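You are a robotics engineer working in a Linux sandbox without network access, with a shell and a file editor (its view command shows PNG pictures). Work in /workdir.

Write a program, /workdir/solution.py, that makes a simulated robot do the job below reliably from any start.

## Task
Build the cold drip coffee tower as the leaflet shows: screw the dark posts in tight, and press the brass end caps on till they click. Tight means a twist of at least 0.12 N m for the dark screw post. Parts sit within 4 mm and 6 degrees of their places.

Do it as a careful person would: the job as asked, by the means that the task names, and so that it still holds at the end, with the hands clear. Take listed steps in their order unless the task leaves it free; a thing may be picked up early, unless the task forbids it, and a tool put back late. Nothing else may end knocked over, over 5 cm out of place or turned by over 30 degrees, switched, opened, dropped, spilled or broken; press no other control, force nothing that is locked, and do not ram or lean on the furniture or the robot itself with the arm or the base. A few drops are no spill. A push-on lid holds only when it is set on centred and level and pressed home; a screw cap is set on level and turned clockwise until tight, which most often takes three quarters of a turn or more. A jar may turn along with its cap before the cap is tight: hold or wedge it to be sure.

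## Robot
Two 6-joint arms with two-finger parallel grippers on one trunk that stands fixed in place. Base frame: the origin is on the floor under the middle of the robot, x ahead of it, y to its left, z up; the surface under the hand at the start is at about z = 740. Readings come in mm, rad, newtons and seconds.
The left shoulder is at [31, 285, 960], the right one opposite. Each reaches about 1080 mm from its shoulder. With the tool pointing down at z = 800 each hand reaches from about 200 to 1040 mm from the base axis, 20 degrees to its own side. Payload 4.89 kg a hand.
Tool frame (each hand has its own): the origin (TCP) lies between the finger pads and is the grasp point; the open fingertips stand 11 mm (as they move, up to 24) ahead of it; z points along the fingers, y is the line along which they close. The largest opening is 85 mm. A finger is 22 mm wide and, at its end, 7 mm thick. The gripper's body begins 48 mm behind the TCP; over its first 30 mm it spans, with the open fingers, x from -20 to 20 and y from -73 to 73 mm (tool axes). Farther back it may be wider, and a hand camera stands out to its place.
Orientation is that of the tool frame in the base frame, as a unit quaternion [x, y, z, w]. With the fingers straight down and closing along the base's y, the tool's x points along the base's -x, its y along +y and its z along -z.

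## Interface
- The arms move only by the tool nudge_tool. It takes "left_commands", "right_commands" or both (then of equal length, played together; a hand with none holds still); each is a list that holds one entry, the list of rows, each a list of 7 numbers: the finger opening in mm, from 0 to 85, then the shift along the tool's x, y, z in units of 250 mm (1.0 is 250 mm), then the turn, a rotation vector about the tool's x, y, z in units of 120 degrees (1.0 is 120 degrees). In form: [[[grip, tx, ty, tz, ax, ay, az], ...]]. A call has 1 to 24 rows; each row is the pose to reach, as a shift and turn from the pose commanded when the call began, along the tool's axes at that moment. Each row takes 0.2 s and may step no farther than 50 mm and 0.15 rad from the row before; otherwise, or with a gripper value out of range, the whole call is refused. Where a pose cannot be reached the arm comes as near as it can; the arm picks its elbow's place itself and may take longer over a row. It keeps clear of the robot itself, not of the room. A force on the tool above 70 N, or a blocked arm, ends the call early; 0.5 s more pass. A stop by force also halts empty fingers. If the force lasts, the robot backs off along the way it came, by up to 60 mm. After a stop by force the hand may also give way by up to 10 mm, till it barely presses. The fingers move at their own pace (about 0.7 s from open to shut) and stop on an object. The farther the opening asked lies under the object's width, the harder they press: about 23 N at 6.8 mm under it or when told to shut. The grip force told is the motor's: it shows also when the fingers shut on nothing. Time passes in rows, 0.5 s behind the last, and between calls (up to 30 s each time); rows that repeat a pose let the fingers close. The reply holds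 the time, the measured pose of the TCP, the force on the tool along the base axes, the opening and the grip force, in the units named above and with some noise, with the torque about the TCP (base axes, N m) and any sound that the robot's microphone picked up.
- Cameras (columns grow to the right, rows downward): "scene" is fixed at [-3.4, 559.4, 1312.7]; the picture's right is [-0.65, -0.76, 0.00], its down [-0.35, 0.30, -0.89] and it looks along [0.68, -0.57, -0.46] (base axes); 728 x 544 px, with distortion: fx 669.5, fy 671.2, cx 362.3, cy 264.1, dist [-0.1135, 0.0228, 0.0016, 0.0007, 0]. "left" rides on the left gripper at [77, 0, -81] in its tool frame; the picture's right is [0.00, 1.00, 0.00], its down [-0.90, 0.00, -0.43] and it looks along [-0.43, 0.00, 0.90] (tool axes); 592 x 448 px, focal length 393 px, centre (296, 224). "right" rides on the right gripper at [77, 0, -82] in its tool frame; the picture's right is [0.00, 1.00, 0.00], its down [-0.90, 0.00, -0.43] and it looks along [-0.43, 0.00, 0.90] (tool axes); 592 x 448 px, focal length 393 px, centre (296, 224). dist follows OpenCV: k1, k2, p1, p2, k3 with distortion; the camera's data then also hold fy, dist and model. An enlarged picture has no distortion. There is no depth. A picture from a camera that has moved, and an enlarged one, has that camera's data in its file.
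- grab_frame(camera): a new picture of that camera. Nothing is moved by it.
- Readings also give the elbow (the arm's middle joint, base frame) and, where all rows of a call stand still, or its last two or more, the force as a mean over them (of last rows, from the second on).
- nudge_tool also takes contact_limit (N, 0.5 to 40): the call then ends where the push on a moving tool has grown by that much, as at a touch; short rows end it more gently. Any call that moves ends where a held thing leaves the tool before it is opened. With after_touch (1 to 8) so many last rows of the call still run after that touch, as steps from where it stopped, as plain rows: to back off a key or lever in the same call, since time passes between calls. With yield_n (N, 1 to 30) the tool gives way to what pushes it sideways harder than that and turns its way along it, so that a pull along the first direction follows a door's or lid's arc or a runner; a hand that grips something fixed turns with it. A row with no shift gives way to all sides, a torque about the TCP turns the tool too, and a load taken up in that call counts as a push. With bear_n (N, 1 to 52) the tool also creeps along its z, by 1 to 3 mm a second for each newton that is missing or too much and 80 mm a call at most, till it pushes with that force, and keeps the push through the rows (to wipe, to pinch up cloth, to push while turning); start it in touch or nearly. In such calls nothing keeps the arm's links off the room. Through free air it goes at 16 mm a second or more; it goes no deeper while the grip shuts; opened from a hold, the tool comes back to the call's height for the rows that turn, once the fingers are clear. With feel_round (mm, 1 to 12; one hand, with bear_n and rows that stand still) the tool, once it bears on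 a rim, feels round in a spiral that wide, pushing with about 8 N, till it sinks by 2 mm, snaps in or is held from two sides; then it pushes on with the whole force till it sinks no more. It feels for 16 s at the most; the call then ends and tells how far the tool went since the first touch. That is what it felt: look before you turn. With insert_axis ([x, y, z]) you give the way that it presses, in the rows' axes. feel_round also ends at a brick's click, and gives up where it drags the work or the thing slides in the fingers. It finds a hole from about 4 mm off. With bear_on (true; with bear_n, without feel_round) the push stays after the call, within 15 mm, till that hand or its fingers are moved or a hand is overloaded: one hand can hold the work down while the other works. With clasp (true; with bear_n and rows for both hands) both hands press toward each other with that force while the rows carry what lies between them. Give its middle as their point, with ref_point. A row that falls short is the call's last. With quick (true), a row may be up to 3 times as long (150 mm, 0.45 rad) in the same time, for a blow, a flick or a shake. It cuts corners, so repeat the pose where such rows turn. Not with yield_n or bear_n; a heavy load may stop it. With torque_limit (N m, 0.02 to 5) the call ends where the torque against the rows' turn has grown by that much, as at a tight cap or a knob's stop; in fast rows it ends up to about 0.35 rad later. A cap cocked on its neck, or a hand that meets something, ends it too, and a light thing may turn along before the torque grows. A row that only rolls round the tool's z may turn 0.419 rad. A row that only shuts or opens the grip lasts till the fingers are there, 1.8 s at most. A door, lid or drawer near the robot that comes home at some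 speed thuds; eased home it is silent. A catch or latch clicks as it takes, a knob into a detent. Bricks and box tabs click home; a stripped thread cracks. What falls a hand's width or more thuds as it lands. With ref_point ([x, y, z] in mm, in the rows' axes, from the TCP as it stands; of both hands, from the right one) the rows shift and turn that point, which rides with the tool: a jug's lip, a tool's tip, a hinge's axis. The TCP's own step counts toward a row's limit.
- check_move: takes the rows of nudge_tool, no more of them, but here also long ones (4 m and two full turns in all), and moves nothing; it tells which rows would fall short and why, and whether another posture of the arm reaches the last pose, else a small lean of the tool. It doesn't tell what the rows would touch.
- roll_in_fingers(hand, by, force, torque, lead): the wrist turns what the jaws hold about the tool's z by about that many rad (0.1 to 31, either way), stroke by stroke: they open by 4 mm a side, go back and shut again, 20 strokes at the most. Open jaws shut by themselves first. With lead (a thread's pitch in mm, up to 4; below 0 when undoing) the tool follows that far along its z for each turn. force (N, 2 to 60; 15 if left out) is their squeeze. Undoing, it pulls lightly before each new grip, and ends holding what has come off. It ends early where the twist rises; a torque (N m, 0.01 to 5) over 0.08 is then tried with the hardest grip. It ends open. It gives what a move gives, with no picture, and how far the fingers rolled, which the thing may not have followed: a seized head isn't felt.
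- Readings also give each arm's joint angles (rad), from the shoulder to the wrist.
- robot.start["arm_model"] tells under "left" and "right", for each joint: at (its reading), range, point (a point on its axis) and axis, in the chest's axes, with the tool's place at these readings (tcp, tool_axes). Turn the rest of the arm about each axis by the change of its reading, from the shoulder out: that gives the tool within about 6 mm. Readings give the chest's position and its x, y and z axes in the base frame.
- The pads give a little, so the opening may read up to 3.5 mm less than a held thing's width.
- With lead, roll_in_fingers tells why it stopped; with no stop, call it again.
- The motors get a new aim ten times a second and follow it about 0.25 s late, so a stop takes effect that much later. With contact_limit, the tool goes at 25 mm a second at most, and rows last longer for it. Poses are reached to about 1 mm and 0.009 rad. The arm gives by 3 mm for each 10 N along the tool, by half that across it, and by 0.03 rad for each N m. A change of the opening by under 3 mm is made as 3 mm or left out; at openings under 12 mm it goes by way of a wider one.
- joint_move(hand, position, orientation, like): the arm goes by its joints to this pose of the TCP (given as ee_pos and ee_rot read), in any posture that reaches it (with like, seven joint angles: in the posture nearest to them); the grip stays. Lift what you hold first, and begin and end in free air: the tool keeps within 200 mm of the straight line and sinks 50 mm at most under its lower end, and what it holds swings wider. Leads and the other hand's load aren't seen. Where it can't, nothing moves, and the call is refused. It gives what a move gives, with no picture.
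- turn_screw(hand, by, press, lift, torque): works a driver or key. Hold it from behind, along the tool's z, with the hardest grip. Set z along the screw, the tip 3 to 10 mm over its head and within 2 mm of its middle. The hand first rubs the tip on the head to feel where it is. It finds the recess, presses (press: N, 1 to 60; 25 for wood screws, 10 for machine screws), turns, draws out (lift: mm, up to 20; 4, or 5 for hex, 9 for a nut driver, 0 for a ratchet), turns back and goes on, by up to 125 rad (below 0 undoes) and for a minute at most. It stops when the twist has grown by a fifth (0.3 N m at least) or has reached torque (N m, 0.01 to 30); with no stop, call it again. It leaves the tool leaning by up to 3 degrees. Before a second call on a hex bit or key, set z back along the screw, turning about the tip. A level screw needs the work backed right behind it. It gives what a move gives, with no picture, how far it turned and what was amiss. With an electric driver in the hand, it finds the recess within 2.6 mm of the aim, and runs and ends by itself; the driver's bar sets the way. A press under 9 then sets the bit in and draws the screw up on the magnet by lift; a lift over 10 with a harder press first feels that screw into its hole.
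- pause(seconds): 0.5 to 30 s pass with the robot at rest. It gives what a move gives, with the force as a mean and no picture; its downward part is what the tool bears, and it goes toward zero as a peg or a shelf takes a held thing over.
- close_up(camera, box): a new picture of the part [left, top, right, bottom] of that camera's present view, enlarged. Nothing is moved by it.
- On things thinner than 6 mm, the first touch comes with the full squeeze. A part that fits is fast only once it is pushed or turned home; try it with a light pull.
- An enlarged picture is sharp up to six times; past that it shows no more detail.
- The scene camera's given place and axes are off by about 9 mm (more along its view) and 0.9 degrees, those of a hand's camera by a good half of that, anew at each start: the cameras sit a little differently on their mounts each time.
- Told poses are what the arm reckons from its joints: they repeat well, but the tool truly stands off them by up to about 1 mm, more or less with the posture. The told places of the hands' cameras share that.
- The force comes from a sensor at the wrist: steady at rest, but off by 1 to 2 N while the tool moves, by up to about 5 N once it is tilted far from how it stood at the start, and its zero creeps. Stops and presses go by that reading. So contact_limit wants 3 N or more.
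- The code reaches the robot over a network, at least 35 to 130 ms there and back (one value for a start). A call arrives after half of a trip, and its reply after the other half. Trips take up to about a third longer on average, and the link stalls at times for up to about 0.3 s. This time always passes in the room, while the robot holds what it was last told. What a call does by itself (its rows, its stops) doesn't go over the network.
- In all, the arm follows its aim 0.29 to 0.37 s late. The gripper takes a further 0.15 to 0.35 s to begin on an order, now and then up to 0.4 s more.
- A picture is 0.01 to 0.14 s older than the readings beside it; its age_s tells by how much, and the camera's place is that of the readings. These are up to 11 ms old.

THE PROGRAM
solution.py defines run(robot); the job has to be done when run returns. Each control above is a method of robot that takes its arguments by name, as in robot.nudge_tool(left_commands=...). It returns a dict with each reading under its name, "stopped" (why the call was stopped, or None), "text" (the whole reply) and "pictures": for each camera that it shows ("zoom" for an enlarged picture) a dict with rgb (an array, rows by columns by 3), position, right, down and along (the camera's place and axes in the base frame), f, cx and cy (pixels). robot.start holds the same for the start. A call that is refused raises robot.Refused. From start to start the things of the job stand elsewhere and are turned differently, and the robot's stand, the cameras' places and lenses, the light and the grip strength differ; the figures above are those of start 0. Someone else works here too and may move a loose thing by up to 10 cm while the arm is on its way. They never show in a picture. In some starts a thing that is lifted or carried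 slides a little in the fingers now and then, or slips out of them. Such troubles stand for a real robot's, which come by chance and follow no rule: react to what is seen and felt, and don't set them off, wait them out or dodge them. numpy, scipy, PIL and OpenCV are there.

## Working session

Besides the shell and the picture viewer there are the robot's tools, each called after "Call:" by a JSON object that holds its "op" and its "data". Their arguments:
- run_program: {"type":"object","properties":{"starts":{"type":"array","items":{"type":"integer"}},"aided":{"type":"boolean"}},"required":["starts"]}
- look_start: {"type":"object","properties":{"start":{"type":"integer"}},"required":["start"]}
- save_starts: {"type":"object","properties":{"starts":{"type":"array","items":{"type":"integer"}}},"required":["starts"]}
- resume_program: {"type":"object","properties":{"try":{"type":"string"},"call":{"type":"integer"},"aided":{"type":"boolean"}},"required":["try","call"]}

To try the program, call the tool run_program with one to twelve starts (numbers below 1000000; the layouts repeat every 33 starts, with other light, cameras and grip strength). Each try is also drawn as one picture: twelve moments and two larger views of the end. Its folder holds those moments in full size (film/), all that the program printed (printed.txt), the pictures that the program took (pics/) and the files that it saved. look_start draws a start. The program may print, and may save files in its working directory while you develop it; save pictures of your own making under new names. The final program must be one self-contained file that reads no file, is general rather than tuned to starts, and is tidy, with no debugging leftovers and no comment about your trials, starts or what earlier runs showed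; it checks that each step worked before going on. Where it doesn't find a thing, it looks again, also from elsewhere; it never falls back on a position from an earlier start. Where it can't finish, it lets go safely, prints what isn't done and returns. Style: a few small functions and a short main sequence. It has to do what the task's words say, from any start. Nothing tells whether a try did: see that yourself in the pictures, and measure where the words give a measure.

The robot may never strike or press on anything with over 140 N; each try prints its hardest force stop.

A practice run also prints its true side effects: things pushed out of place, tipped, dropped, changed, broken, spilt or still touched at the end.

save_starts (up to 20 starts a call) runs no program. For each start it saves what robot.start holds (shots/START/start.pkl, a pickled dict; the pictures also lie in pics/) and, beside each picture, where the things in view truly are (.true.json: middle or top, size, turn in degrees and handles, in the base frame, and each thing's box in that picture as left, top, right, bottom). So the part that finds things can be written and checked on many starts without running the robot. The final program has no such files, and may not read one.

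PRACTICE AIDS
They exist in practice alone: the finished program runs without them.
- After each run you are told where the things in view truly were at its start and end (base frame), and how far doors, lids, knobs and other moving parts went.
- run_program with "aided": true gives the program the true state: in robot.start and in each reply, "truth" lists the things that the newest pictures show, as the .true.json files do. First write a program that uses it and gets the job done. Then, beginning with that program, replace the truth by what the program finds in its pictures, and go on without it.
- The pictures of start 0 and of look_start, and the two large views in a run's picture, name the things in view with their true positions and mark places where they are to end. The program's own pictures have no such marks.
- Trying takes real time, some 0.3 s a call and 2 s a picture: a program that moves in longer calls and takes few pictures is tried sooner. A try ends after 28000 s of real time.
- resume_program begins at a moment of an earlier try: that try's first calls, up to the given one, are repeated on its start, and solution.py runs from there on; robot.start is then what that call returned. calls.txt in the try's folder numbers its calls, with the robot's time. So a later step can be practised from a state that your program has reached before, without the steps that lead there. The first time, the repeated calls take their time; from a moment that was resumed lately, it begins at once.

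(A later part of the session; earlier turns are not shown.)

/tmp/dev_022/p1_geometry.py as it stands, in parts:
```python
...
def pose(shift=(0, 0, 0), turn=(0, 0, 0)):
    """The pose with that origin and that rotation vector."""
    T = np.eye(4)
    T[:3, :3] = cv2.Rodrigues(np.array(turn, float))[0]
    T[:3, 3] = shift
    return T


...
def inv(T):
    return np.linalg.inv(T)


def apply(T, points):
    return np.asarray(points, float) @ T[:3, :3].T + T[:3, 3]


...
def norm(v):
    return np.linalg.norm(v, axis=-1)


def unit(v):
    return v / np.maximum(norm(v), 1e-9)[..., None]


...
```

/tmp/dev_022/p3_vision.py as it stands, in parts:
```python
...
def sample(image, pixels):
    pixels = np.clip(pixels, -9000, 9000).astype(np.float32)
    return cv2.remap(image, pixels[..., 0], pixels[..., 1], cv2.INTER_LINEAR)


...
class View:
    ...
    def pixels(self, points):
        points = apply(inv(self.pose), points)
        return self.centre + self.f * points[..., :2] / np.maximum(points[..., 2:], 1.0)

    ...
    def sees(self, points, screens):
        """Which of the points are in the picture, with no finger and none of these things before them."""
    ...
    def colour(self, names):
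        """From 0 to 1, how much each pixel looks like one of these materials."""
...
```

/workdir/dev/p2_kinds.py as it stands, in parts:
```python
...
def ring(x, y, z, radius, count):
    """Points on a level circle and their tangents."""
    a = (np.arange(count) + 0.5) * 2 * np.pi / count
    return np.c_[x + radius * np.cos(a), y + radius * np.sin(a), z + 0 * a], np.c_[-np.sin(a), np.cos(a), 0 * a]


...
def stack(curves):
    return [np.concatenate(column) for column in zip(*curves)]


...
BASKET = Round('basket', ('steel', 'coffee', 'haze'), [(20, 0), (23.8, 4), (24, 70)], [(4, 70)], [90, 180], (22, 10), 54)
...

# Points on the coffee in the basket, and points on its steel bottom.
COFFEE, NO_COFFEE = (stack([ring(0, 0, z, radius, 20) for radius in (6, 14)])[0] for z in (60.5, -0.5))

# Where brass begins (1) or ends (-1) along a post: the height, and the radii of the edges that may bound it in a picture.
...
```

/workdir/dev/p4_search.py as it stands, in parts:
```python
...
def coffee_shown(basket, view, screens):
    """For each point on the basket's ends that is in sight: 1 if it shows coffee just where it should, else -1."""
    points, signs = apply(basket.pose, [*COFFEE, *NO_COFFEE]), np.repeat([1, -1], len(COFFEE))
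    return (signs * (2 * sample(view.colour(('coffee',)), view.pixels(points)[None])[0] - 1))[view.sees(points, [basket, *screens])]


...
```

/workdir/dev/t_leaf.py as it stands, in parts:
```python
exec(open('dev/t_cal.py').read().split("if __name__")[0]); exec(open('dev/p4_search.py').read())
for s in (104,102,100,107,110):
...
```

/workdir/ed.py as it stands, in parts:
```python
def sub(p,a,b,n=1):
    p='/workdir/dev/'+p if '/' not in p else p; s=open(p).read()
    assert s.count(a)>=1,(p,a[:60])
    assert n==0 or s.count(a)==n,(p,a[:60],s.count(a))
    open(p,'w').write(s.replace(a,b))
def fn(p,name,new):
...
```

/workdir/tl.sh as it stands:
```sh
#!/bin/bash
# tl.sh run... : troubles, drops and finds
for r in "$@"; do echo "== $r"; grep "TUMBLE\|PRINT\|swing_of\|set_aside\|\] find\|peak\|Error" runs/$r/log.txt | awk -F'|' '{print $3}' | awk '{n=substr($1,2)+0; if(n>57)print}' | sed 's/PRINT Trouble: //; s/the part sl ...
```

```bash
cd /workdir && cat dev/p7*.py | head -300
```

```text
# ---------------------------------------------------------------- looking round

def sweep(room, again=False):
    """Pictures of the whole table, each hand taking its own side; again, they are taken from other places."""
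    rows = [(x, y) for x, ys in ((550, (330, 550, 110)), (760, (110, 330, 550)), (970, (550, 330, 110))) for y in ys]
    views = []
    for hand in sorted(room.hands, key=lambda h: abs(h.pose[1, 3])):
        make_way(room, hand)
        hand.set_grip(85)
        for k, (x, y) in enumerate(rows):
            point = np.array([x - 60 * again, hand.side * (y - 110 * again), TABLE])
            views += look(room, hand, point, 470, 35 * DEG * ((k + again) % 3 - 1))
    return views


def lacking(room, kinds):
    return [kind for k, kind in enumerate(kinds) if kinds[:k].count(kind) >= len(room.of_kind(kind))]


def seek(room, views, kinds, **standards):
    """Finds in these pictures the things that are not known yet."""
    for kind in lacking(room, kinds):
        hints = [room.goal(seat) for seat in room.empty_seats() if seat.kind is kind and room.of_kind(BASE)]
        thing = find(kind, views, room.table, room.things, hints[:1], **standards)
        room.things += [thing] if thing else []


def search(room, views, kinds):
    """Seeks them, with more pictures from other places if these don't show them all."""
    seek(room, views, kinds)
    if lacking(room, kinds):
        views += sweep(room, again=True)
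        seek(room, views, kinds)


def close_looks(room, thing):
    """Pictures of the thing from near and from three sides and, if it lies, a slanting one of its end."""
    hand = max(room.hands, key=lambda h: h.side * thing.middle[1])
    make_way(room, hand)
    hand.set_grip(85)
    sides = [(yaw * DEG, -10 * DEG) for yaw in (-75, 0, 75)]
    if abs(thing.pose[2, 2]) < 0.5:
        sides.append((wrap(np.arctan2(*thing.pose[1::-1, 2]), np.pi), 30 * DEG))
    return [view for side in sorted(sides) for view in look(room, hand, thing.middle, 190 + thing.kind.size, *side)]


def examine(room, views, parts):
    """Adds close pictures of these parts to the views, and finds anew how they lie."""
    for part in parts:
        views += close_looks(room, part)
    room.things = room.others(*parts)
    seek(room, views, KIT, least=FAIR, enough=CERTAIN)


def search_closely(room, views):
    """Searches for what is lacking, and makes sure from near of each part that it finds or suspects."""
    known, visited = list(room.things), []
    search(room, views, KIT)
    for _ in range(4):
        found = list(room.things)
        seek(room, views, KIT, least=SEEN)
        unsure = [t for t in room.others(*known) if t.kind in PARTS and all(norm(t.middle - place) > 40 for place in visited)]
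        room.things = [t for t in room.things if t in found or t in unsure]
        if not unsure:
            return
        visited += [t.middle for t in unsure]
        examine(room, views, unsure)


def taken_by(hand, views):
    return [view for view in views if view.hand is hand]


def first_survey(room):
    """Learns the cameras' colours and mounts, the table's extent and where everything is."""
    views = sweep(room)
    for hand in room.hands:
        hand.table_tint = table_tint(taken_by(hand, views))
    room.table = table_top(views)
    room.things = rough_boards(views, room.table)
    for hand in 2 * room.hands:
        calibrate(hand, taken_by(hand, views), room.things, [])
    search(room, views, BOARDS)
    if lacking(room, BOARDS):
        raise Trouble('the base and the plates are not all in sight')
    room.table = table_top(views)
    search(room, views, KIT)
    room.things += [Thing(BATTEN, plate.pose @ side @ pose((-50, 0, -14))) for plate in room.of_kind(PLATE) for side in SPINS[::12]]
    room.floor = TABLE
    for hand in room.hands[::-1]:
        make_way(room, hand)
        plate = max(room.of_kind(PLATE), key=lambda t: hand.side * t.middle[1])
        for yaw in (-110, -40, 40, 110):
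            views += look(room, hand, plate.middle, 240, yaw * DEG)
        calibrate(hand, taken_by(hand, views), room.of_kind(BASE, PLATE), room.things)
    recheck(room, views)
    search_closely(room, views)


def recheck(room, views):
    """Refits everything to the pictures, and forgets what is no longer where it was."""
    tower = room.tower()
    if tower and follow(tower, facing(tower[0], views), room.things, sliding(12, 10 * DEG)) < SEEN:
        room.things.remove(tower[0])
        base = find(BASE, views, room.table, room.others(*tower), [])
        room.things += [base] if base else []
        for seat in room.seats:
            if base and seat.part in tower:
                seat.part.pose = room.goal(seat)
    for thing in room.others(*room.of_kind(BATTEN, BASE)):
        near = facing(thing, views)
        if thing in tower:
            gone = thing.kind.colours[0] != 'glass' and match([thing], near, room.things) < SEEN / 2
        else:
            gone = not follow([thing], near, room.things, leeway(thing, 8)) > (FOUND + SURE) / 2
        if gone or thing.doubted:
            room.things.remove(thing)
    room.measured_by = None


def survey(room):
    """Looks at the whole table and the top of the tower again."""
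    views = sweep(room)
    for base in room.of_kind(BASE):
        top = max(thing.middle[2] for thing in room.tower()) + 40
        views += close_looks(room, Thing(PLATE, upright(*base.middle[:2], top)))
    recheck(room, views)
    search_closely(room, views)


def measure_tower(room, hand, views, screens, reach):
    """Fits the tower to pictures of this hand; gives the match."""
    tower = room.tower()
    plain = [thing for thing in tower if thing.kind in (BASE, PLATE, DARK_POST, PALE_POST)]
    before = tower[0].pose
    score = follow(plain, views, screens, sliding(reach, reach / 2 * DEG))
    for thing in tower:
        if thing not in plain:
            thing.pose = tower[0].pose @ inv(before) @ thing.pose
    room.measured_by = hand if score > SEEN else room.measured_by
    return score


def inspect_tower(room, hand):
    make_way(room, hand)
    top = max(thing.pose[2, 3] for thing in room.tower() if thing.kind in (BASE, PLATE))
    views = look(room, hand, np.r_[room.tower()[0].middle[:2], top + 10], 340)
    if measure_tower(room, hand, views, room.things, 8) < SEEN:
        raise Trouble('the tower is not where it was')


def seams_shown(post, view):
    """How sharply brass begins and ends in the picture just where it does on the post."""
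    near, total = unit(apply(inv(post.pose), view.pose[:3, 3]) * [1, 1, 0]), 0.0
    for sign, z, radii in SEAMS.get(post.kind, ()):
        below, above, *bounds = view.pixels(apply(post.pose, UP * z + [-UP, UP, *np.outer(radii, near)]))
        way = unit(above - below)
        at = max(bounds, key=lambda pixel: pixel @ way)
        patch = np.arange(1, 11)[:, None, None] * way + np.outer([-3, 0, 3], way[::-1] * [1, -1])
        brass = [sample(view.colour(('brass',)), at + side * patch).mean() for side in (1, -1)]
        total += sign * (brass[0] - brass[1]) if view.shows(at, 10) else 0.4
    return total


def slide_of(hand, view):
    """The part in the fingers as it has slid along itself since it was gripped, and how far that is."""
    first, held = hand.first_sight
    gripped = Thing(hand.load.kind, first.tool @ held)
    before, pinch = edges_in([gripped], [first], []), UP * pinch_height(inv(held), hand.width)

    def slipped(slide, swing, tool=view.tool):
        return Thing(gripped.kind, tool @ held @ pose(pinch, (0, swing, 0)) @ pose(-pinch - UP * slide))

    def likeness(slip):
        part, motion = slipped(*slip), slipped(*slip, first.tool).pose @ inv(gripped.pose)
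        as_before = [e.telling((e.pattern(first, e.points) * e.pattern(view, apply(motion, e.points))).mean(1), gripped)
                     for e in before]
        as_shaped = [e.telling(e.pattern(view, e.points)[:, 6:11].max(1), part) for e in edges_in([part], [view], [])]
        return sum(as_before) + 0.15 * sum(as_shaped) + 0.02 * seams_shown(part, view) - 2e-5 * abs(slip[0]) - 0.02 * abs(slip[1])

    swung = product(np.arange(12, 36, 0.5), np.arange(-16, 17) * DEG) if gripped.kind in SEAMS else ()
    swung = sorted(swung, key=lambda slip: -seams_shown(slipped(*slip), view))[:80]
    slip = max([*product(np.arange(-4, 36, 0.5), [0]), *swung], key=likeness)
    return slipped(*slip), slip[0]


def sits_as_thought(hand, view):
    """Whether the edges of the part in the fingers look as they did when it was gripped, but for its slide."""
    first, held = hand.first_sight
    e = Edges(Thing(hand.load.kind, first.tool @ held), first, [])
    slide = first.tool @ hand.load.pose @ inv(first.tool @ held)
    then, now = e.pattern(first, e.points), e.pattern(view, apply(slide, e.points))
    return (then * now).sum() > 0.45 * (then * then).sum()


def swing_of(part, view):
    """The part as it has swung or shifted between the pads, if the picture clearly shows that, and by what angle."""
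    x, y, z = view.tool[:3, :3].T
    pivot, none = apply(view.tool, UP * 10), np.zeros(3)
    freedom = np.array([[*10 * x, *none], [*10 * z, *none], [*none, *4 * DEG * y], [*y, *none]])
    guesses = [copy(part) for _ in range(23)]
    for guess, angle in zip(guesses, np.linspace(-66, 66, 23) * DEG):
        displace([guess], pivot, np.r_[none, angle * y])
        fit([guess], [view], [], freedom, pivot)
    unmoved = copy(part)
    refine([unmoved], [view], [], freedom / [[10], [10], [4], [1]], pivot)
    best = max(guesses, key=lambda guess: np.nan_to_num(match([guess], [view], [])))
    best = best if match([best], [view], []) > max(0.35, match([unmoved], [view], [])) + 0.15 else part
    return best, norm(turn_of(best.pose @ inv(part.pose)))


def inspect_load(hand, view):
    """Sees how the part sits in the fingers now; gives it as it stands in the room."""
    part, hand.slide = slide_of(hand, view)
    part, swing = swing_of(part, view) if hand.levered else (part, 0)
    hand.load = Thing(part.kind, inv(view.tool) @ part.pose)
    if swing > 12 * DEG:
        raise Trouble(f'the {part.kind.name} has swung round in the fingers')
    return part


# ---------------------------------------------------------------- handling

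PITCH, THREAD, TIGHT = 1.25, 8.0, 0.2     # the dark posts' thread: mm a turn, length, and N m to reach
CARRIERS = {BASKET: FUNNEL, SCREEN: BASKET, LID: GLOBE}
SIDESTEPS = [(0, 0), (0, 0), (2, 0), (-2, 0), (0, 2), (0, -2), (4, 0), (-4, 0), *product((2.5, -2.5), repeat=2), (6, 0), (-6, 0)]


def reach_for(room, plan):
    """Brings the open fingers round the part, having seen from near that it is there."""
    hand, thing, expected = plan.hand, plan.thing, plan.thing.pose
    room.tried.append(plan)
    thing.doubted = True
    make_way(room, hand)
    hand.set_grip(plan.hold.opening)
    if route(room, hand, backed(plan.pick)) is None:
        park(room, hand)
    travel(room, hand, backed(plan.pick), feel=50)
    if not follow([thing], [hand.picture()], room.things, leeway(thing, 7)) > (FAIR if len(room.tried) < 4 else SEEN):
        raise Trouble(f'the {thing.kind.name} is not where it was')
    aim = thing.pose @ inv(expected) @ plan.pick
    hand.move(backed(aim, 45), 1.0, step=5, contact_limit=12)
    hand.glide(aim, 4, contact_limit=8)
    if norm(hand.pose[:3, 3] - aim[:3, 3]) > 4:
        raise Trouble(f'the fingers met something on their way to the {thing.kind.name}')


def close_on(hand, hold):
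    """Shuts the fingers on the part, a little deeper if they miss it; gives the part's pose in the tool's frame."""
    for deeper in (0, 3):
        if deeper:
            hand.set_grip(hold.opening)
            hand.glide(backed(hand.pose, -deeper), 1.5, contact_limit=6)
        hand.set_grip(hold.width - SQUEEZE * (1 + hand.levered))
        if hand.squeeze >= 1 and abs(hand.width - hold.width) < 5:
            return inv(backed(hold.tool, -deeper))
        if hand.squeeze >= 1:
            break
    raise Trouble('the fingers did not close on the part')


def pick_up(room, plan):
    hand, thing = plan.hand, plan.thing
    reach_for(room, plan)
    hand.levered = lever_of(thing, plan.hold) > 8
    held = close_on(hand, plan.hold)
    room.things.remove(thing)
    hand.load, hand.came_from = Thing(thing.kind, held), raised(hand.pose, plan.lift)
    hand.first_sight = hand.picture(), held
    hand.move(hand.came_from, step=6)


def aim_at(hand, goal):
    """The pose of the tool, turned as little as may be, that puts the part in the fingers at the goal."""
    part = hand.pose @ hand.load.pose
    spin = yaw_of(inv(goal) @ part)
    spin -= wrap(spin, np.pi) if hand.load.kind is PLATE else 0
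    return goal @ upright(0, 0, 0, spin) @ inv(hand.load.pose)


def lower(hand, aim):
    """Goes down till the part bears on something; gives how far above the aim that is."""
    for _ in range(2):
        if hand.pose[2, 3] < aim[2, 3] + 8 or not hand.glide(raised(aim, 5), 3, contact_limit=6):
            if not hand.glide(raised(aim, -10), 1.2, contact_limit=5):
                return -np.inf
        if hand.pose[2, 3] < aim[2, 3] + 2:
            break
    return hand.pose[2, 3] - aim[2, 3]


def release(room, hand):
    """Opens the fingers and backs away."""
    if hand.load:
        room.things.append(Thing(hand.load.kind, hand.pose @ hand.load.pose))
        room.things[-1].doubted, hand.load = True, None
    hand.set_grip(min(hand.width + SPARE, 85))
    hand.glide(backed(hand.pose), 8, contact_limit=15)
```

```bash
cd /workdir && cat dev/p7*.py | tail -n +301; cat dev/t_b.py; cat dev/off.py; cat dev/t_find.py
```

```text
def put_down(room, hand, above):
    """Takes the part to that pose, sets it down on what is beneath and lets go."""
    travel(room, hand, above)
    hand.glide(raised(above, TABLE - above[2, 3]), 3, contact_limit=5)
    release(room, hand)


def screw_tight(hand, foot, stroke):
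    """Turns the post that stands between the fingers clockwise, stroke by stroke, till it is tight."""
    start, turned, slack = hand.pose, 0.0, hand.twist

    def at(angle):
        return pose(foot - UP * min(PITCH * (turned + angle) / (2 * np.pi), THREAD)) @ upright(0, 0, 0, -angle) @ pose(-foot) @ start

    angles = np.linspace(0, stroke, int(stroke / 0.13) + 2)[1:]
    while turned < 1.5 * 2 * np.pi * THREAD / PITCH:
        hand.grip = 0.0
        stopped = hand.play([hand.pose] + [at(a) for a in angles], torque_limit=TIGHT)
        if abs(hand.width - 22) > 3:
            raise Trouble('the post is no longer between the fingers')
        for _ in range(12 * stopped):
            if hand.twist - slack > TIGHT:
                return
            hand.play([pose(foot) @ upright(0, 0, 0, -0.04) @ pose(-foot) @ hand.pose])
        angle = wrap(yaw_of(start) - yaw_of(hand.pose) - stroke / 2) + stroke / 2
        start = raised(start, -max(hand.slide, 0) * (turned == 0))
        back = [raised(at(a), -PITCH * (angle - a) / (2 * np.pi)) for a in np.linspace(angle, 0, len(angles) + 2)[1:]]
        hand.grip = 33.0
        hand.play([hand.pose] + back)
        turned, slack = turned + angle, hand.twist
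    raise Trouble('the post does not get tight')


def press_home(hand):
    """Presses the cap down till it clicks; tells whether it did."""
    hand.set_grip(0)
    for force in (14, 24):
        if 'snap' not in hand.heard and 'click' not in hand.heard:
            hand.glide(raised(hand.pose, -14), 0.8, contact_limit=force)
    return 'snap' in hand.heard or 'click' in hand.heard


def seat_goal(room, seat, view, load):
    """Where the part belongs: in the mouth of the part below it if it has one, else at its place over the base."""
    goal = room.goal(seat)
    for below in room.of_kind(CARRIERS.get(seat.kind)):
        seen = copy(below)
        follow([seen], [view], room.others(below) + [load], sliding(2.5))
        goal = moved(goal, [*(seen.middle - goal[:3, 3])[:2], 0])
    return goal


def fit_in(room, plan, seat):
    """Lowers the held part into its seat; where it catches, tries again a little to the side."""
    hand, start, heights = plan.hand, THREAD * (seat.kind is DARK_POST), []
    travel(room, hand, raised(plan.place, plan.drop))
    for ahead, aside in SIDESTEPS:
        view = hand.picture()
        load = inspect_load(hand, view)
        if seat.kind is PLATE and len(room.tried) < 4 and not sits_as_thought(hand, view):
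            raise Trouble('the plate has shifted in the fingers')
        if seat.kind is not PLATE and measure_tower(room, hand, [view], room.things + [load], 4) < SEEN:
            raise Trouble('the tower is not where it was')
        goal = seat_goal(room, seat, view, load)
        closing = hand.pose[:3, 1] * [1, 1, 0]
        aim = aim_at(hand, moved(goal, ahead * np.cross(UP, closing) + aside * closing + start * UP))
        hand.move(raised(aim, plan.drop - start), 0.6, step=6)
        hand.heard = ''
        heights.append(lower(hand, aim))
        if -10 < heights[-1] < 4.5 and (seat.kind is not CAP or press_home(hand)):
            return goal
        hand.move(raised(aim, plan.drop - start), step=6)
        if heights.count(-np.inf) == 3:
            for below in room.of_kind(CARRIERS.get(seat.kind)):
                below.doubted = True
            break
    raise Trouble(f'the {seat.kind.name} does not go into its place')


def confirm(room, hand, seat, part):
    """Sees that the part is in its seat, from above too if the first picture leaves a doubt, and notes it there."""
    views = [hand.picture()]
    measure_tower(room, hand, views, room.things, 5)
    seated = Thing(seat.kind, room.goal(seat))
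    if not follow([part], views, room.things, sliding(4)) > 0.55:
        part.pose = seated.pose
        views += look(room, hand, part.middle, 190 + part.kind.size)
        follow([part], views, room.things, sliding(4))
    astray = norm(part.middle - seated.middle) > 4
    part.doubted = not match([seated if astray else part], views, room.others(part)) > FAIR
    if part.doubted:
        raise Trouble(f'the {seat.kind.name} is not seen in its place')
    seat.part, room.tried = part, []
    if astray or seat.kind in (DARK_POST, PALE_POST, CAP):
        part.pose = seated.pose


def install(room, plan, seat):
    """Brings one part to its seat, makes it fast and sees that it is there."""
    hand = plan.hand
    if room.measured_by is not hand:
        inspect_tower(room, hand)
    goal = room.goal(seat)
    if seat.kind is DARK_POST and norm(plan.thing.middle - apply(goal, DARK_POST.middle)) < THREAD + 2:
        reach_for(room, plan._replace(pick=moved(plan.place, plan.thing.pose[:3, 3] - goal[:3, 3])))
        part, hand.slide = plan.thing, 0.0
    else:
        pick_up(room, plan)
        goal = fit_in(room, plan, seat)
        part, hand.load = Thing(seat.kind, hand.pose @ hand.load.pose), None
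        room.things.append(part)
    if seat.kind is DARK_POST:
        screw_tight(hand, part.pose[:3, 3], plan.stroke)
    release(room, hand)
    part.pose = goal
    confirm(room, hand, seat, part)


def stopovers(room, thing):
    """Poses in which the part may be set down for a while: on its holder or upright first, then less and less so."""
    kind, things = thing.kind, room.others(thing)
    yield from (T for T in perches(kind, room.others(*room.tower()))
                if all(norm(t.middle - apply(T, kind.middle)) > 40 for t in things if t.kind in PARTS))
    if kind is PLATE:
        return
    spots = np.array([(x, y, TABLE + 45) for x in np.arange(room.table[:, 0].min() + 70, 850, 30) for y in range(-480, 481, 30)])
    room_at = np.min([t.gap(spots) for t in things] + [norm(spots - room.tower()[0].middle) - 130], 0)
    merit, best = np.minimum(room_at, 110) - 0.06 * norm(spots - [620, 0, TABLE]), []
    for spot in spots[np.argsort(-merit)]:
        best += [spot] if len(best) < 4 and all(norm(spot - other) > 120 for other in best) else []
    tilts = [0] * (kind is not DARK_POST) + [30, 60] * (kind in (SCREEN, LID)) + kind.tilts[1:3]
    for tilt, (x, y, _) in product((tilt for tilt in tilts if tilt < 140), best):
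        for yaw in (180, 120, 240, 60, 300, 0) if tilt else (0,):
            yield resting(kind, x, y, TABLE, tilt * DEG, yaw * DEG)


def way_aside(room, thing, goal=None, away_from=None):
    """A plan and a pose that put the part out of the way and, given a goal, make a better start for it; or None."""
    options, later, at_least = grips(room, thing), room.having(room.others(thing)), None
    for spot in stopovers(room, thing):
        plan = (away_from is None or norm((spot - away_from.pose)[:2, 3]) > 300) and best_plan(room, options, spot)
        if plan and (goal is None or tilt_of(spot) < tilt_of(thing.pose) - 0.7
                     or easiest(later, grips(later, Thing(thing.kind, spot)), goal, thing.kind is DARK_POST)):
            return plan, spot
        at_least = at_least or plan and (plan, spot)
    return at_least


def set_aside(room, thing, goal=None, away_from=None):
    """Moves the part to such a pose; tells whether there was one."""
    plan, spot = way_aside(room, thing, goal, away_from) or (None, None)
    if plan:
        pick_up(room, plan)
        travel(room, plan.hand, raised(plan.place, plan.drop))
        inspect_load(plan.hand, plan.hand.picture())
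        aim = aim_at(plan.hand, spot)
        plan.hand.move(raised(aim, plan.drop), 1.0, step=6)
        lower(plan.hand, aim)
        release(room, plan.hand)
        examine(room, [], room.things[-1:])
    return bool(plan)


def clear_around(room, thing):
    """Moves away a loose part that keeps the hands from this one; tells whether there was one."""
    near = [t for t in room.others(thing, *room.tower()) if t.kind in PARTS and norm((t.pose - thing.pose)[:2, 3]) < 280]
    near.sort(key=lambda t: t.gap(thing.middle) - t.middle[2])
    for count in range(1, len(near) + 1):
        if way_aside(room.having(room.others(*near[:count])), thing):
            return any(set_aside(room, t, away_from=thing) for t in near[:count][::-1])
    return False


def off_base(room, thing):
    """How far beside the base the thing is; 0 or less if it is on or over it."""
    return BASE.gap(apply(inv(room.tower()[0].pose), thing.middle) * [1, 1, 0])


def in_the_way(room, thing):
    """Whether a loose part lies on the tower, or so near that it could not be taken once the tower has grown."""
    empty = room.empty_seats()
    turn = next((k for k, seat in enumerate(empty) if seat.kind is thing.kind), 0)
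    if turn == 0 or off_base(room, thing) > 150:
        return False
    grown = [Thing(seat.kind, room.goal(seat)) for seat in empty[:turn]]
    later = room.having(room.things + grown)
    return off_base(room, thing) <= 0 or not (thing.kind is PALE_POST or best_plan(later, grips(later, thing), room.goal(empty[turn])))


def make_room(room):
    for thing in room.others(*room.tower()):
        if thing.kind in PARTS and in_the_way(room, thing):
            set_aside(room, thing)


def advance(room, seat):
    """One move towards filling the seat: puts a part in, or lays one where it is easier to take."""
    goal = room.goal(seat)
    loose = [t for t in room.others(*room.tower()) if t.kind is seat.kind]
    if not loose:
        raise Trouble(f'no {seat.kind.name} is to be found')
    loose = [t for t in loose if norm((t.pose - goal)[:2, 3]) < 25] or [t for t in loose if off_base(room, t) <= 0] or loose
    plan = best_plan(room, grips(room, *loose), goal, seat.kind is DARK_POST)
    if plan:
        awkward = tilt_of(plan.thing.pose) > 1 and (seat.kind is BASKET or len(room.tried) % 4 == 3)
        if not (awkward and set_aside(room, plan.thing, goal)):
            install(room, plan, seat)
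    elif not any(set_aside(room, t, goal) for t in loose) and not any(clear_around(room, t) for t in loose):
        raise Trouble(f'the {seat.kind.name} can not be brought to its place')


def clear_hand(room, hand):
    """Puts back what the hand still holds and draws it away."""
    if hand.load:
        hand.glide(raised(hand.pose, 40), 6)
        put_down(room, hand, hand.came_from)
    elif room.clearance(hand, hand.pose[None], hand_balls(hand.width), room.things)[0] < 20:
        release(room, hand)


def seats_on(base):
    """The leaflet's steps, one part at a time; of four like parts the farthest goes in first."""
    return [Seat(kind, (x, y, z)) for kind, places, z in STEPS
            for x, y in sorted(places, key=lambda place: -apply(base.pose, [*place, 0])[0])]


def build(room):
    """Fills the seats in their order; after any trouble it looks at the whole table again."""
    tries, upset, fresh = Counter(), False, True
    while True:
        seat = next(iter(room.empty_seats()), None)
        if seat is None or tries[seat] == 20:
            return
        tries[seat] += 1
        try:
            if upset:
                for hand in room.hands:
                    clear_hand(room, hand)
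                survey(room)
                upset, fresh = False, True
            elif not room.of_kind(BASE):
                raise Trouble('the base is not to be found')
            elif fresh:
                make_room(room)
                fresh = False
            else:
                advance(room, seat)
        except Trouble as trouble:
            print(f'Trouble: {trouble}.')
            upset = True


def withdraw(room):
    """Ends with both hands empty and away from the work, as far as that can be done."""
    for hand in sorted(room.hands, key=lambda h: h.side * h.pose[1, 3]):
        for step in (clear_hand, lambda room, hand: hand.load and put_down(room, hand, hand.pose), park):
            try:
                step(room, hand)
            except Trouble as trouble:
                print(f'Trouble: {trouble}.')


def run(robot):
    room = Room(robot)
    try:
        first_survey(room)
        room.seats = seats_on(*room.of_kind(BASE))
        build(room)
    except Trouble as trouble:
        print(f'Stopped: {trouble}.')
    withdraw(room)
    missing = [seat.kind.name for seat in room.empty_seats()]
    print('The tower is built.' if room.seats and not missing else f'Not built in: {", ".join(missing) or "any part"}.')
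exec(open('/workdir/dev/off.py').read())
import re
def uvl(v,pts):
    u,w,l=cv2.split(v.chroma-np.float32(v.hand.table_tint)); t=l[np.hypot(u,w)<.03]; l=l-(np.percentile(t,60) if t.size>3000 else 0)
    at=v.pixels(pts)[None]; return np.array([sample(np.float32(c),at)[0] for c in (u,w,l)]).T
def q(a): return ' '.join('%5.2f/%5.2f/%5.2f'%tuple(np.percentile(c,[15,50,85])) for c in a.T)
cases=[('026_start21',597),('026_start21',822),('026_start26',505),('026_start30',0),('026_start28',0),('026_start12',0),('022_start16',0),('022_start9',0),('026_start18',534),('026_start16',481),('026_start36',460)]
for r,n in cases:
    run='runs/'+r; S=states(run); K=sorted(S); L=open(run+'/log.txt').read()
    if not n:
        m=[x for x in re.finditer(r'c(\d+)\] find basket',L) if int(x.group(1))>60]
        if len(m)<2: continue
        n=int(m[1].group(1))
    room=room_of(S[min(k for k in K if k>n)][1]); b=room.of_kind(BASKET)[0]; print(r,n,b.middle.round(),b.pose[:3,2].round(2))
    for k in [k for k in K if k<=n][-4:]:
        v=view_at(run,k,room,S)[1]; eye=v.pose[:3,3]
        pts=stack([ring(0,0,z,24.2,24) for z in (10,22,35,48,60)])[0]; N=unit(pts*[1,1,0])@b.pose[:3,:3].T; pts=apply(b.pose,pts); d=unit(pts-eye); R=d-2*(d*N).sum(1)[:,None]*N
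        ok=v.sees(pts,room.things)&((d*N).sum(1)<-.3)&(R[:,2]>.2)
        s=' side %3d %s'%(ok.sum(),q(uvl(v,pts[ok]))) if ok.sum()>5 else ' '*63
        for name,T in (('top',b.pose),('foot',b.pose@BASKET.end_for_end)):
            p=apply(T,COFFEE); ok=v.sees(p,[Thing(BASKET,T)]+room.others(b))
            if ok.sum()>5: s+=' | %s %2d %s'%(name,ok.sum(),q(uvl(v,p[ok])))
        print('  ',k,s)
import glob,sys,time
for m in sorted(glob.glob('/workdir/dev/p[1-7]_*.py')): exec(compile(open(m).read(),m,'exec'))
exec(open('/workdir/dev/util.py').read())
sys.path.insert(0,'/workdir'); from truth import truth
KINDS={k.name:k for k in KIT+[BATTEN]}
def P(T): return '(%.1f %.1f %.1f y%.1f t%.1f)'%(*T[:3,3],yaw_of(T)/DEG,tilt_of(T)/DEG)
def states(run):
    f=open(run+'/states.pkl','rb'); out={}
    while True:
        try: n,name,s=pickle.load(f); out[n]=(name,s)
        except EOFError: return out
def room_of(s):
    r=Room.__new__(Room); r.things=[Thing(KINDS[k],T) for k,T in s['things']]; r.table=s['table']; r.floor=s['floor']; r.hands=[]; r.measured_by=None; r.seats=[]; r.tried=[]
    for k,o,i in s['seats']:
        q=Seat(KINDS[k],o[:3,3]); q.part=None if i is None else r.things[i]; r.seats.append(q)
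    for d in s['hands']:
        h=Hand.__new__(Hand); h.__dict__.update(d); h.side=1 if h.name=='left' else -1; h.force=np.zeros(3); h.load=d['load'] and Thing(KINDS[d['load'][0]],d['load'][1]); r.hands.append(h)
    return r
def picfile(run,n):
    S=sorted(states(run)); F=[f for f in sorted(glob.glob(run+'/pics/*.png'),key=lambda f:int(os.path.basename(f).split('_')[0])) if '/000_' not in f]
    return F[S.index(n)]
def view_at(run,n,room=None,S=None):
    S=S or states(run); name,s=S[n]; room=room or room_of(s); h=[h for h in room.hands if h.name==name][0]
    w=h.width; h.width=[d for d in s['hands'] if d['name']==name][0]['width']
    F=[f for f in sorted(glob.glob(run+'/pics/*.png'),key=lambda f:int(os.path.basename(f).split('_')[0])) if '/000_' not in f]
    p=loadpic(F[sorted(S).index(n)]); v=View(h,p); v.rgb=p['rgb']; v.n=n; h.width=w
    return room,v
def draw(v,things,screens=None,col=(255,0,0),im=None,k=1):
    im=cv2.resize(v.rgb,None,fx=k,fy=k,interpolation=cv2.INTER_CUBIC) if im is None else im
    for e in edges_in(things,[v],things if screens is None else screens): dots(im,(e.at+.5)*k-.5,col,0.8)
    cv2.putText(im,str(v.n),(5,18),0,.6,(255,255,0),2)
    return im
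def crop(v,im,p,size,k=1):
    u=v.pixels(p)*k; s=int(size*k); M=np.float32([[1,0,s-u[0]],[0,1,s-u[1]]])
    return cv2.warpAffine(im,M,(2*s,2*s))
# t_find.py run:first:last ... : re-run the search on the recorded pictures first..last, with the world as at 'first'
exec(open('/workdir/dev/off.py').read())
for a in sys.argv[1:]:
    r,n0,n1,*drop=a.split(':'); run='runs/'+r; S=states(run); ns=[k for k in sorted(S) if int(n0)<=k<=int(n1)]; room=room_of(S[ns[0]][1]); V=[view_at(run,k,room,S)[1] for k in ns]
    room.things=[t for t in room.things if t.kind.name not in drop]
    recheck(room,V); known=list(room.things); t0=time.time()
    seek(room,V,KIT,enough=CERTAIN if len(ns)%18 else SURE)
    print(a,len(V),[(t.kind.name,t.middle.round().tolist(),P(t.pose)[-14:],'%.2f'%match([t],facing(t,V),room.things)) for t in room.others(*known)],'lack',[k.name for k in lacking(room,KIT)],'%.0fs'%(time.time()-t0),flush=True)
```

```bash
cd /workdir && grep -n -i "coffee" /tmp/dev_022/p*.py; ./tl.sh 026_start16 026_start21 026_start18 026_start26 026_start36 | cut -c1-170 | head -120
```

```text
/tmp/dev_022/p1_geometry.py:1:"""Builds the cold drip coffee tower of the leaflet with two arms and their hand cameras.
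/tmp/dev_022/p2_kinds.py:167:BASKET = Round('basket', ('steel', 'coffee', 'haze'), [(20, 0), (23.8, 4), (24, 70)], [(4, 70)], [90, 180], (22, 10), 54)
/tmp/dev_022/p2_kinds.py:178:COFFEE = stack([ring(0, 0, 60.5, radius, 20) for radius in (6, 14)])[0]     # points on the coffee in the basket
/tmp/dev_022/p3_vision.py:18:    'coffee': lambda u, v, l: ramp(u, 0.18, 0.28) * ramp(v, -0.1, -0.05) * ramp(l, -0.6, -0.8),
/tmp/dev_022/p4_search.py:43:        return (1 - alike) * (1 if name in ('glass', 'brass', 'coffee') else view.cover([table]))
/tmp/dev_022/p4_search.py:117:def coffee_shown(basket, view, screens):
/tmp/dev_022/p4_search.py:118:    """For each point of the coffee that should be in sight: 1 if the picture shows it, -1 if not."""
/tmp/dev_022/p4_search.py:119:    points = apply(basket.pose, COFFEE)
/tmp/dev_022/p4_search.py:120:    return 2 * sample(view.colour(('coffee',)), view.pixels(points)[None])[0, view.sees(points, [basket, *screens])] - 1
/tmp/dev_022/p4_search.py:125:    scores = [coffee_shown(thing, view, screens) for thing in group if thing.kind is BASKET for view in views]
== 026_start16
c123] TUMBLE dark post (794 141 809 y48 t0)|c124] SLIP|c169] find dark post (794 140 752 y-71 t0) 0.68|c176] find dark post (794 140 752 y-71 t0) 0.75|c428] TUMBLE basket
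== 026_start21
c164] TUMBLE dark post (961 -89 829 y71 t0)|c165] SLIP|c212] find dark post (961 -89 752 y-3 t0) 0.57|c218] find dark post (961 -89 760 y0 t0) 0.82|c450] SLIP|c496] find 
== 026_start18
c172] TUMBLE dark post (822 191 818 y10 t0)|c173] SLIP|c218] find dark post (819 191 752 y70 t0) 0.79|c225] find dark post (820 191 752 y70 t0) 0.78|c372] TUMBLE plate (6
== 026_start26
c282] TUMBLE carafe (791 -457 941 y-26 t0)|c283] SLIP|c329] find carafe (757 -489 773 y26 t90) 0.83|c338] find carafe (757 -491 772 y43 t90) 0.84|c353] swing_of 0 match 0
== 026_start36
c83] find funnel (890 -288 758 y61 t0) 0.78|c83] set_aside funnel True|c409] TUMBLE basket (831 -385 963 y-4 t0)|c410] SLIP|c456] find basket (1126 -86 754 y92 t85) 0.72|
```

```bash
cd /workdir && cat > /tmp/e1.py <<'EOF'
import sys; sys.path.insert(0,'/workdir')
from ed import *
sub('dev/p2_kinds.py','''# Points on the coffee in the basket, and points on its steel bottom.
COFFEE, NO_COFFEE = (stack([ring(0, 0, z, radius, 20) for radius in (6, 14)])[0] for z in (60.5, -0.5))
''','''# Points on the coffee in the basket, and points on its steel bottom.
COFFEE, BASKET_BOTTOM = (stack([ring(0, 0, z, radius, 20) for radius in (6, 14)])[0] for z in (60.5, -0.5))
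''')
fn('dev/p4_search.py','coffee_shown','''def coffee_shown(basket, view, screens):
    """1 for each point of the basket's coffee that the picture shows; -1 where it should but doesn't, or shows it on the bottom."""
    def coffee_at(points):
        points = apply(basket.pose, points)
        if not len(points):
            return np.zeros(0)
        return sample(view.colour(('coffee',)), view.pixels(points)[None])[0, view.sees(points, screens)]

    eye, screens = apply(inv(basket.pose), view.pose[:3, 3]), [screen for screen in screens if screen is not basket]
    at_mouth = COFFEE + (eye - COFFEE) * (BASKET.height - COFFEE[:, 2:]) / (eye[2] - COFFEE[:, 2:])
    on_top = coffee_at(COFFEE[(eye[2] > BASKET.height) & (norm(at_mouth[:, :2]) < BASKET.hollow[0] - 2)])
    on_bottom = coffee_at(BASKET_BOTTOM[unit(eye - BASKET_BOTTOM)[:, 2] < -0.3])
    return np.r_[2 * on_top - 1, -on_bottom[on_bottom > 0.5]]
''')
EOF
python /tmp/e1.py; for r in 026_start16 026_start21 026_start18 026_start26 026_start36; do echo == $r; grep -a -n "basket" runs/$r/log.txt | cut -c1-140 | head -14; done
```

```text
== 026_start16
54:[ 104|  58|c38] find basket (840.2 -215.6 740.0 y0.0 t0.0) 0.79 1.2s
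98:[ 163| 125|c56]  follow basket 1 views 6 score 0.80 moved [ 0.2 -0.1  0. ] [0. 0. 0.] (840.3 -215.7 740.0 y0.0 t0.0) TRUE[ 0.7 -1.3  0. ]
110:[ 196| 125|c56] best_plan basket cost 2.3 right w48 hc2.0 from (840.3 -215.7 740.0 y0.0 t0.0) pick (838.5 -216.8 817.1 y30 t15) lift 35 
251:[ 388| 479|c169]  follow basket 1 views 6 score 0.79 moved [ 0.  -0.3  0. ] [0. 0. 0.] (840.4 -215.9 740.0 y0.0 t0.0) TRUE[ 0.6 -1.1  0.
272:[ 406| 497|c176] best_plan basket cost 2.3 right w48 hc2.0 from (840.4 -215.9 740.0 y0.0 t0.0) pick (838.5 -217.0 817.1 y30 t15) lift 35
565:[ 858|1350|c416] best_plan basket cost 2.3 right w48 hc2.2 from (840.4 -215.9 740.0 y0.0 t0.0) pick (840.4 -215.9 817.3 y-0 t0) lift 35 
571:[ 862|1364|c421]  follow basket 1 views 1 score 0.71 moved [-0.3  0.2  0. ] [0. 0. 0.] (840.0 -215.7 740.0 y0.0 t0.0) TRUE[ 1.  -1.3  0.
579:[ 873|1383|c428] TUMBLE basket (735.5 -90.8 964.1 y6.4 t0.2)
644:[ 980|1459|c475] find basket (1093.1 -564.7 759.8 y-92.4 t86.0) 0.61 30.2s
651:[1110|1497|c481] find basket (1074.8 -567.7 759.1 y-89.7 t82.6) 0.73 34.2s
653:[1120|1497|c481] best_plan basket NONE 
654:[1121|1497|c481] best_plan basket NONE 
655:[1122|1497|c481] best_plan basket NONE 
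656:[1122|1497|c481] best_plan basket NONE 
== 026_start21
54:[ 107|  57|c38] find basket (997.6 -218.0 740.0 y0.0 t0.0) 0.72 1.4s
98:[ 166| 124|c56]  follow basket 1 views 6 score 0.72 moved [-0.1  0.   0. ] [0. 0. 0.] (997.5 -218.0 740.0 y0.0 t0.0) TRUE[ 0.5 -0.   0. ]
108:[ 184| 124|c56] best_plan basket cost 2.9 right w48 hc1.7 from (997.5 -218.0 740.0 y0.0 t0.0) pick (993.5 -216.9 816.2 y-15 t30) lift 35
292:[ 429| 554|c212]  follow basket 1 views 6 score 0.79 moved [ 0.4 -0.   0. ] [0. 0. 0.] (997.9 -218.0 740.0 y0.0 t0.0) TRUE[0.1 0.  0. ] 
310:[ 483| 567|c218] best_plan basket cost 2.9 right w48 hc1.7 from (997.9 -218.0 740.0 y0.0 t0.0) pick (993.9 -216.9 816.2 y-15 t30) lift 3
645:[ 955|1490|c496]  follow basket 1 views 6 score 0.73 moved [-0.2 -0.1  0. ] [0. 0. 0.] (997.7 -218.2 740.0 y0.0 t0.0) TRUE[0.3 0.2 0. ] 
662:[1038|1519|c503] best_plan basket cost 2.9 right w48 hc1.7 from (997.7 -218.2 740.0 y0.0 t0.0) pick (993.7 -217.1 816.2 y-15 t30) lift 3
693:[1090|1581|c524] best_plan basket cost 3.2 right w48 hc1.7 from (997.7 -218.2 740.0 y0.0 t0.0) pick (993.7 -217.1 816.2 y-15 t30) lift 3
700:[1094|1596|c530]  follow basket 1 views 1 score 0.74 moved [-0.9  0.4  0. ] [0. 0. 0.] (996.8 -217.7 740.0 y0.0 t0.0) TRUE[ 1.2 -0.3  0.
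708:[1104|1610|c537] TUMBLE basket (984.5 -197.1 790.8 y-9.1 t0.1)
772:[1173|1684|c583] find basket (949.6 -236.4 764.6 y-30.2 t89.4) 0.77 7.6s
787:[1274|1723|c597] find basket (949.7 -236.4 764.3 y153.6 t90.0) 0.69 40.6s
788:[1275|1723|c597] best_plan basket NONE 
789:[1276|1723|c597] best_plan basket NONE 
== 026_start18
54:[  89|  58|c38] find basket (594.9 -493.9 740.0 y0.0 t0.0) 0.80 1.2s
98:[ 154| 123|c56]  follow basket 1 views 6 score 0.81 moved [-0.1  0.   0. ] [0. 0. 0.] (594.8 -493.8 740.0 y0.0 t0.0) TRUE[0.2 0.8 0. ] t0
309:[ 504| 675|c218]  follow basket 1 views 6 score 0.80 moved [0.2 0.3 0. ] [0. 0. 0.] (595.0 -493.5 740.0 y0.0 t0.0) TRUE[0.  0.5 0. ] t0
567:[ 854|1324|c419]  follow basket 1 views 6 score 0.82 moved [-0.1 -0.6  0. ] [0. 0. 0.] (594.9 -494.2 740.0 y0.0 t0.0) TRUE[0.1 1.2 0. ] 
648:[ 968|1463|c471] best_plan basket cost 2.3 right w48 hc2.0 from (594.9 -494.2 740.0 y0.0 t0.0) pick (596.9 -494.7 817.1 y-15 t-15) lift 
653:[ 973|1476|c475]  follow basket 1 views 1 score 0.67 moved [0.7 1.6 0. ] [0. 0. 0.] (595.6 -492.6 740.0 y0.0 t0.0) TRUE[-0.6 -0.4  0. ] 
660:[ 982|1489|c481] TUMBLE basket (595.6 -492.1 790.4 y-15.3 t0.1)
724:[1089|1563|c527] find basket (662.0 -82.7 945.0 y180.0 t180.0) 0.62 15.4s
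732:[1176|1596|c534] find basket (662.6 -86.9 945.0 y180.0 t180.0) 0.59 26.4s
735:[1187|1596|c534] best_plan basket NONE 
736:[1188|1596|c534] best_plan basket NONE 
737:[1188|1596|c534] best_plan basket NONE 
738:[1188|1596|c534] best_plan basket NONE 
739:[1188|1596|c534] best_plan basket NONE 
== 026_start26
54:[  92|  58|c38] find basket (818.2 -402.8 740.0 y0.0 t0.0) 0.79 1.3s
98:[ 166| 125|c56]  follow basket 1 views 6 score 0.80 moved [ 0. -0.  0.] [0. 0. 0.] (818.3 -402.8 740.0 y0.0 t0.0) TRUE[-0.3 -0.2  0. ] t0
436:[ 761|1140|c329]  follow basket 1 views 6 score 0.80 moved [-0.  -0.1  0. ] [0. 0. 0.] (818.2 -402.9 740.0 y0.0 t0.0) TRUE[-0.2 -0.1  0.
590:[ 944|1420|c437] best_plan basket cost 2.3 right w48 hc2.0 from (818.2 -402.9 740.0 y0.0 t0.0) pick (820.3 -403.5 817.1 y-15 t-15) lift 
596:[ 950|1435|c442]  follow basket 1 views 1 score 0.67 moved [-0.6  0.5  0. ] [0. 0. 0.] (817.6 -402.5 740.0 y0.0 t0.0) TRUE[ 0.4 -0.5  0.
606:[ 964|1459|c451] TUMBLE basket (611.8 -179.7 963.4 y11.0 t0.1)
671:[1133|1534|c498] find basket (613.1 -143.7 945.0 y180.0 t180.0) 0.61 37.9s
679:[1239|1578|c505] find basket (641.7 -279.7 761.0 y89.0 t86.7) 0.63 37.8s
689:[1334|1624|c514] find basket (1056.9 -525.7 767.6 y-86.7 t80.8) 0.69 35.2s
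696:[1403|1663|c520] find basket (1057.8 -523.8 758.3 y-84.8 t82.4) 0.65 35.5s
699:[1412|1663|c520] best_plan basket NONE 
700:[1414|1663|c520] best_plan basket NONE 
701:[1414|1663|c520] best_plan basket NONE 
702:[1414|1663|c520] best_plan basket NONE 
== 026_start36
54:[  92|  55|c38] find basket (829.9 -479.4 740.0 y0.0 t0.0) 0.79 1.2s
98:[ 158| 121|c56]  follow basket 1 views 6 score 0.79 moved [-0.1 -0.   0. ] [0. 0. 0.] (829.8 -479.5 740.0 y0.0 t0.0) TRUE[-0.8  0.5  0. ]
520:[ 826|1280|c397] best_plan basket cost 2.4 right w48 hc2.0 from (829.8 -479.5 740.0 y0.0 t0.0) pick (827.7 -479.5 817.1 y0 t15) lift 35 
526:[ 830|1294|c402]  follow basket 1 views 1 score 0.73 moved [-0.  -0.1  0. ] [0. 0. 0.] (829.8 -479.5 740.0 y0.0 t0.0) TRUE[-0.8  0.5  0.
534:[ 840|1311|c409] TUMBLE basket (831.0 -385.4 963.6 y-4.1 t0.4)
599:[ 920|1386|c456] find basket (1126.4 -86.0 754.5 y92.8 t85.6) 0.72 26.1s
604:[ 997|1420|c460] find basket (1097.4 -86.8 751.1 y87.0 t87.2) 0.77 32.8s
605:[ 998|1420|c460] best_plan basket NONE 
606:[ 998|1420|c460] best_plan basket NONE 
607:[ 998|1420|c460] best_plan basket NONE 
608:[ 998|1420|c460] best_plan basket NONE 
609:[ 998|1420|c460] best_plan basket NONE 
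610:[ 998|1420|c460] best_plan basket NONE 
611:[ 998|1420|c460] best_plan basket NONE Traceback (most recent call last):
  File "/tmp/e1.py", line 8, in <module>
    fn('dev/p4_search.py','coffee_shown','''def coffee_shown(basket, view, screens):
    ~~^^^^^^^^^^^^^^^^^^^^^^^^^^^^^^^^^^^^^^^^^^^^^^^^^^^^^^^^^^^^^^^^^^^^^^^^^^^^^^
        """1 for each point of the basket's coffee that the picture shows; -1 where it should but doesn't, or shows it on the bottom."""
        ^^^^^^^^^^^^^^^^^^^^^^^^^^^^^^^^^^^^^^^^^^^^^^^^^^^^^^^^^^^^^^^^^^^^^^^^^^^^^^^^^^^^^^^^^^^^^^^^^^^^^^^^^^^^^^^^^^^^^^^^^^^^^^^^
    ...<10 lines>...
        return np.r_[2 * on_top - 1, -on_bottom[on_bottom > 0.5]]
        ^^^^^^^^^^^^^^^^^^^^^^^^^^^^^^^^^^^^^^^^^^^^^^^^^^^^^^^^^
    ''')
    ^^^^
  File "/workdir/ed.py", line 8, in fn
    p='/workdir/dev/'+p; s=open(p).read()
                           ~~~~^^^
FileNotFoundError: [Errno 2] No such file or directory: '/workdir/dev/dev/p4_search.py'
```

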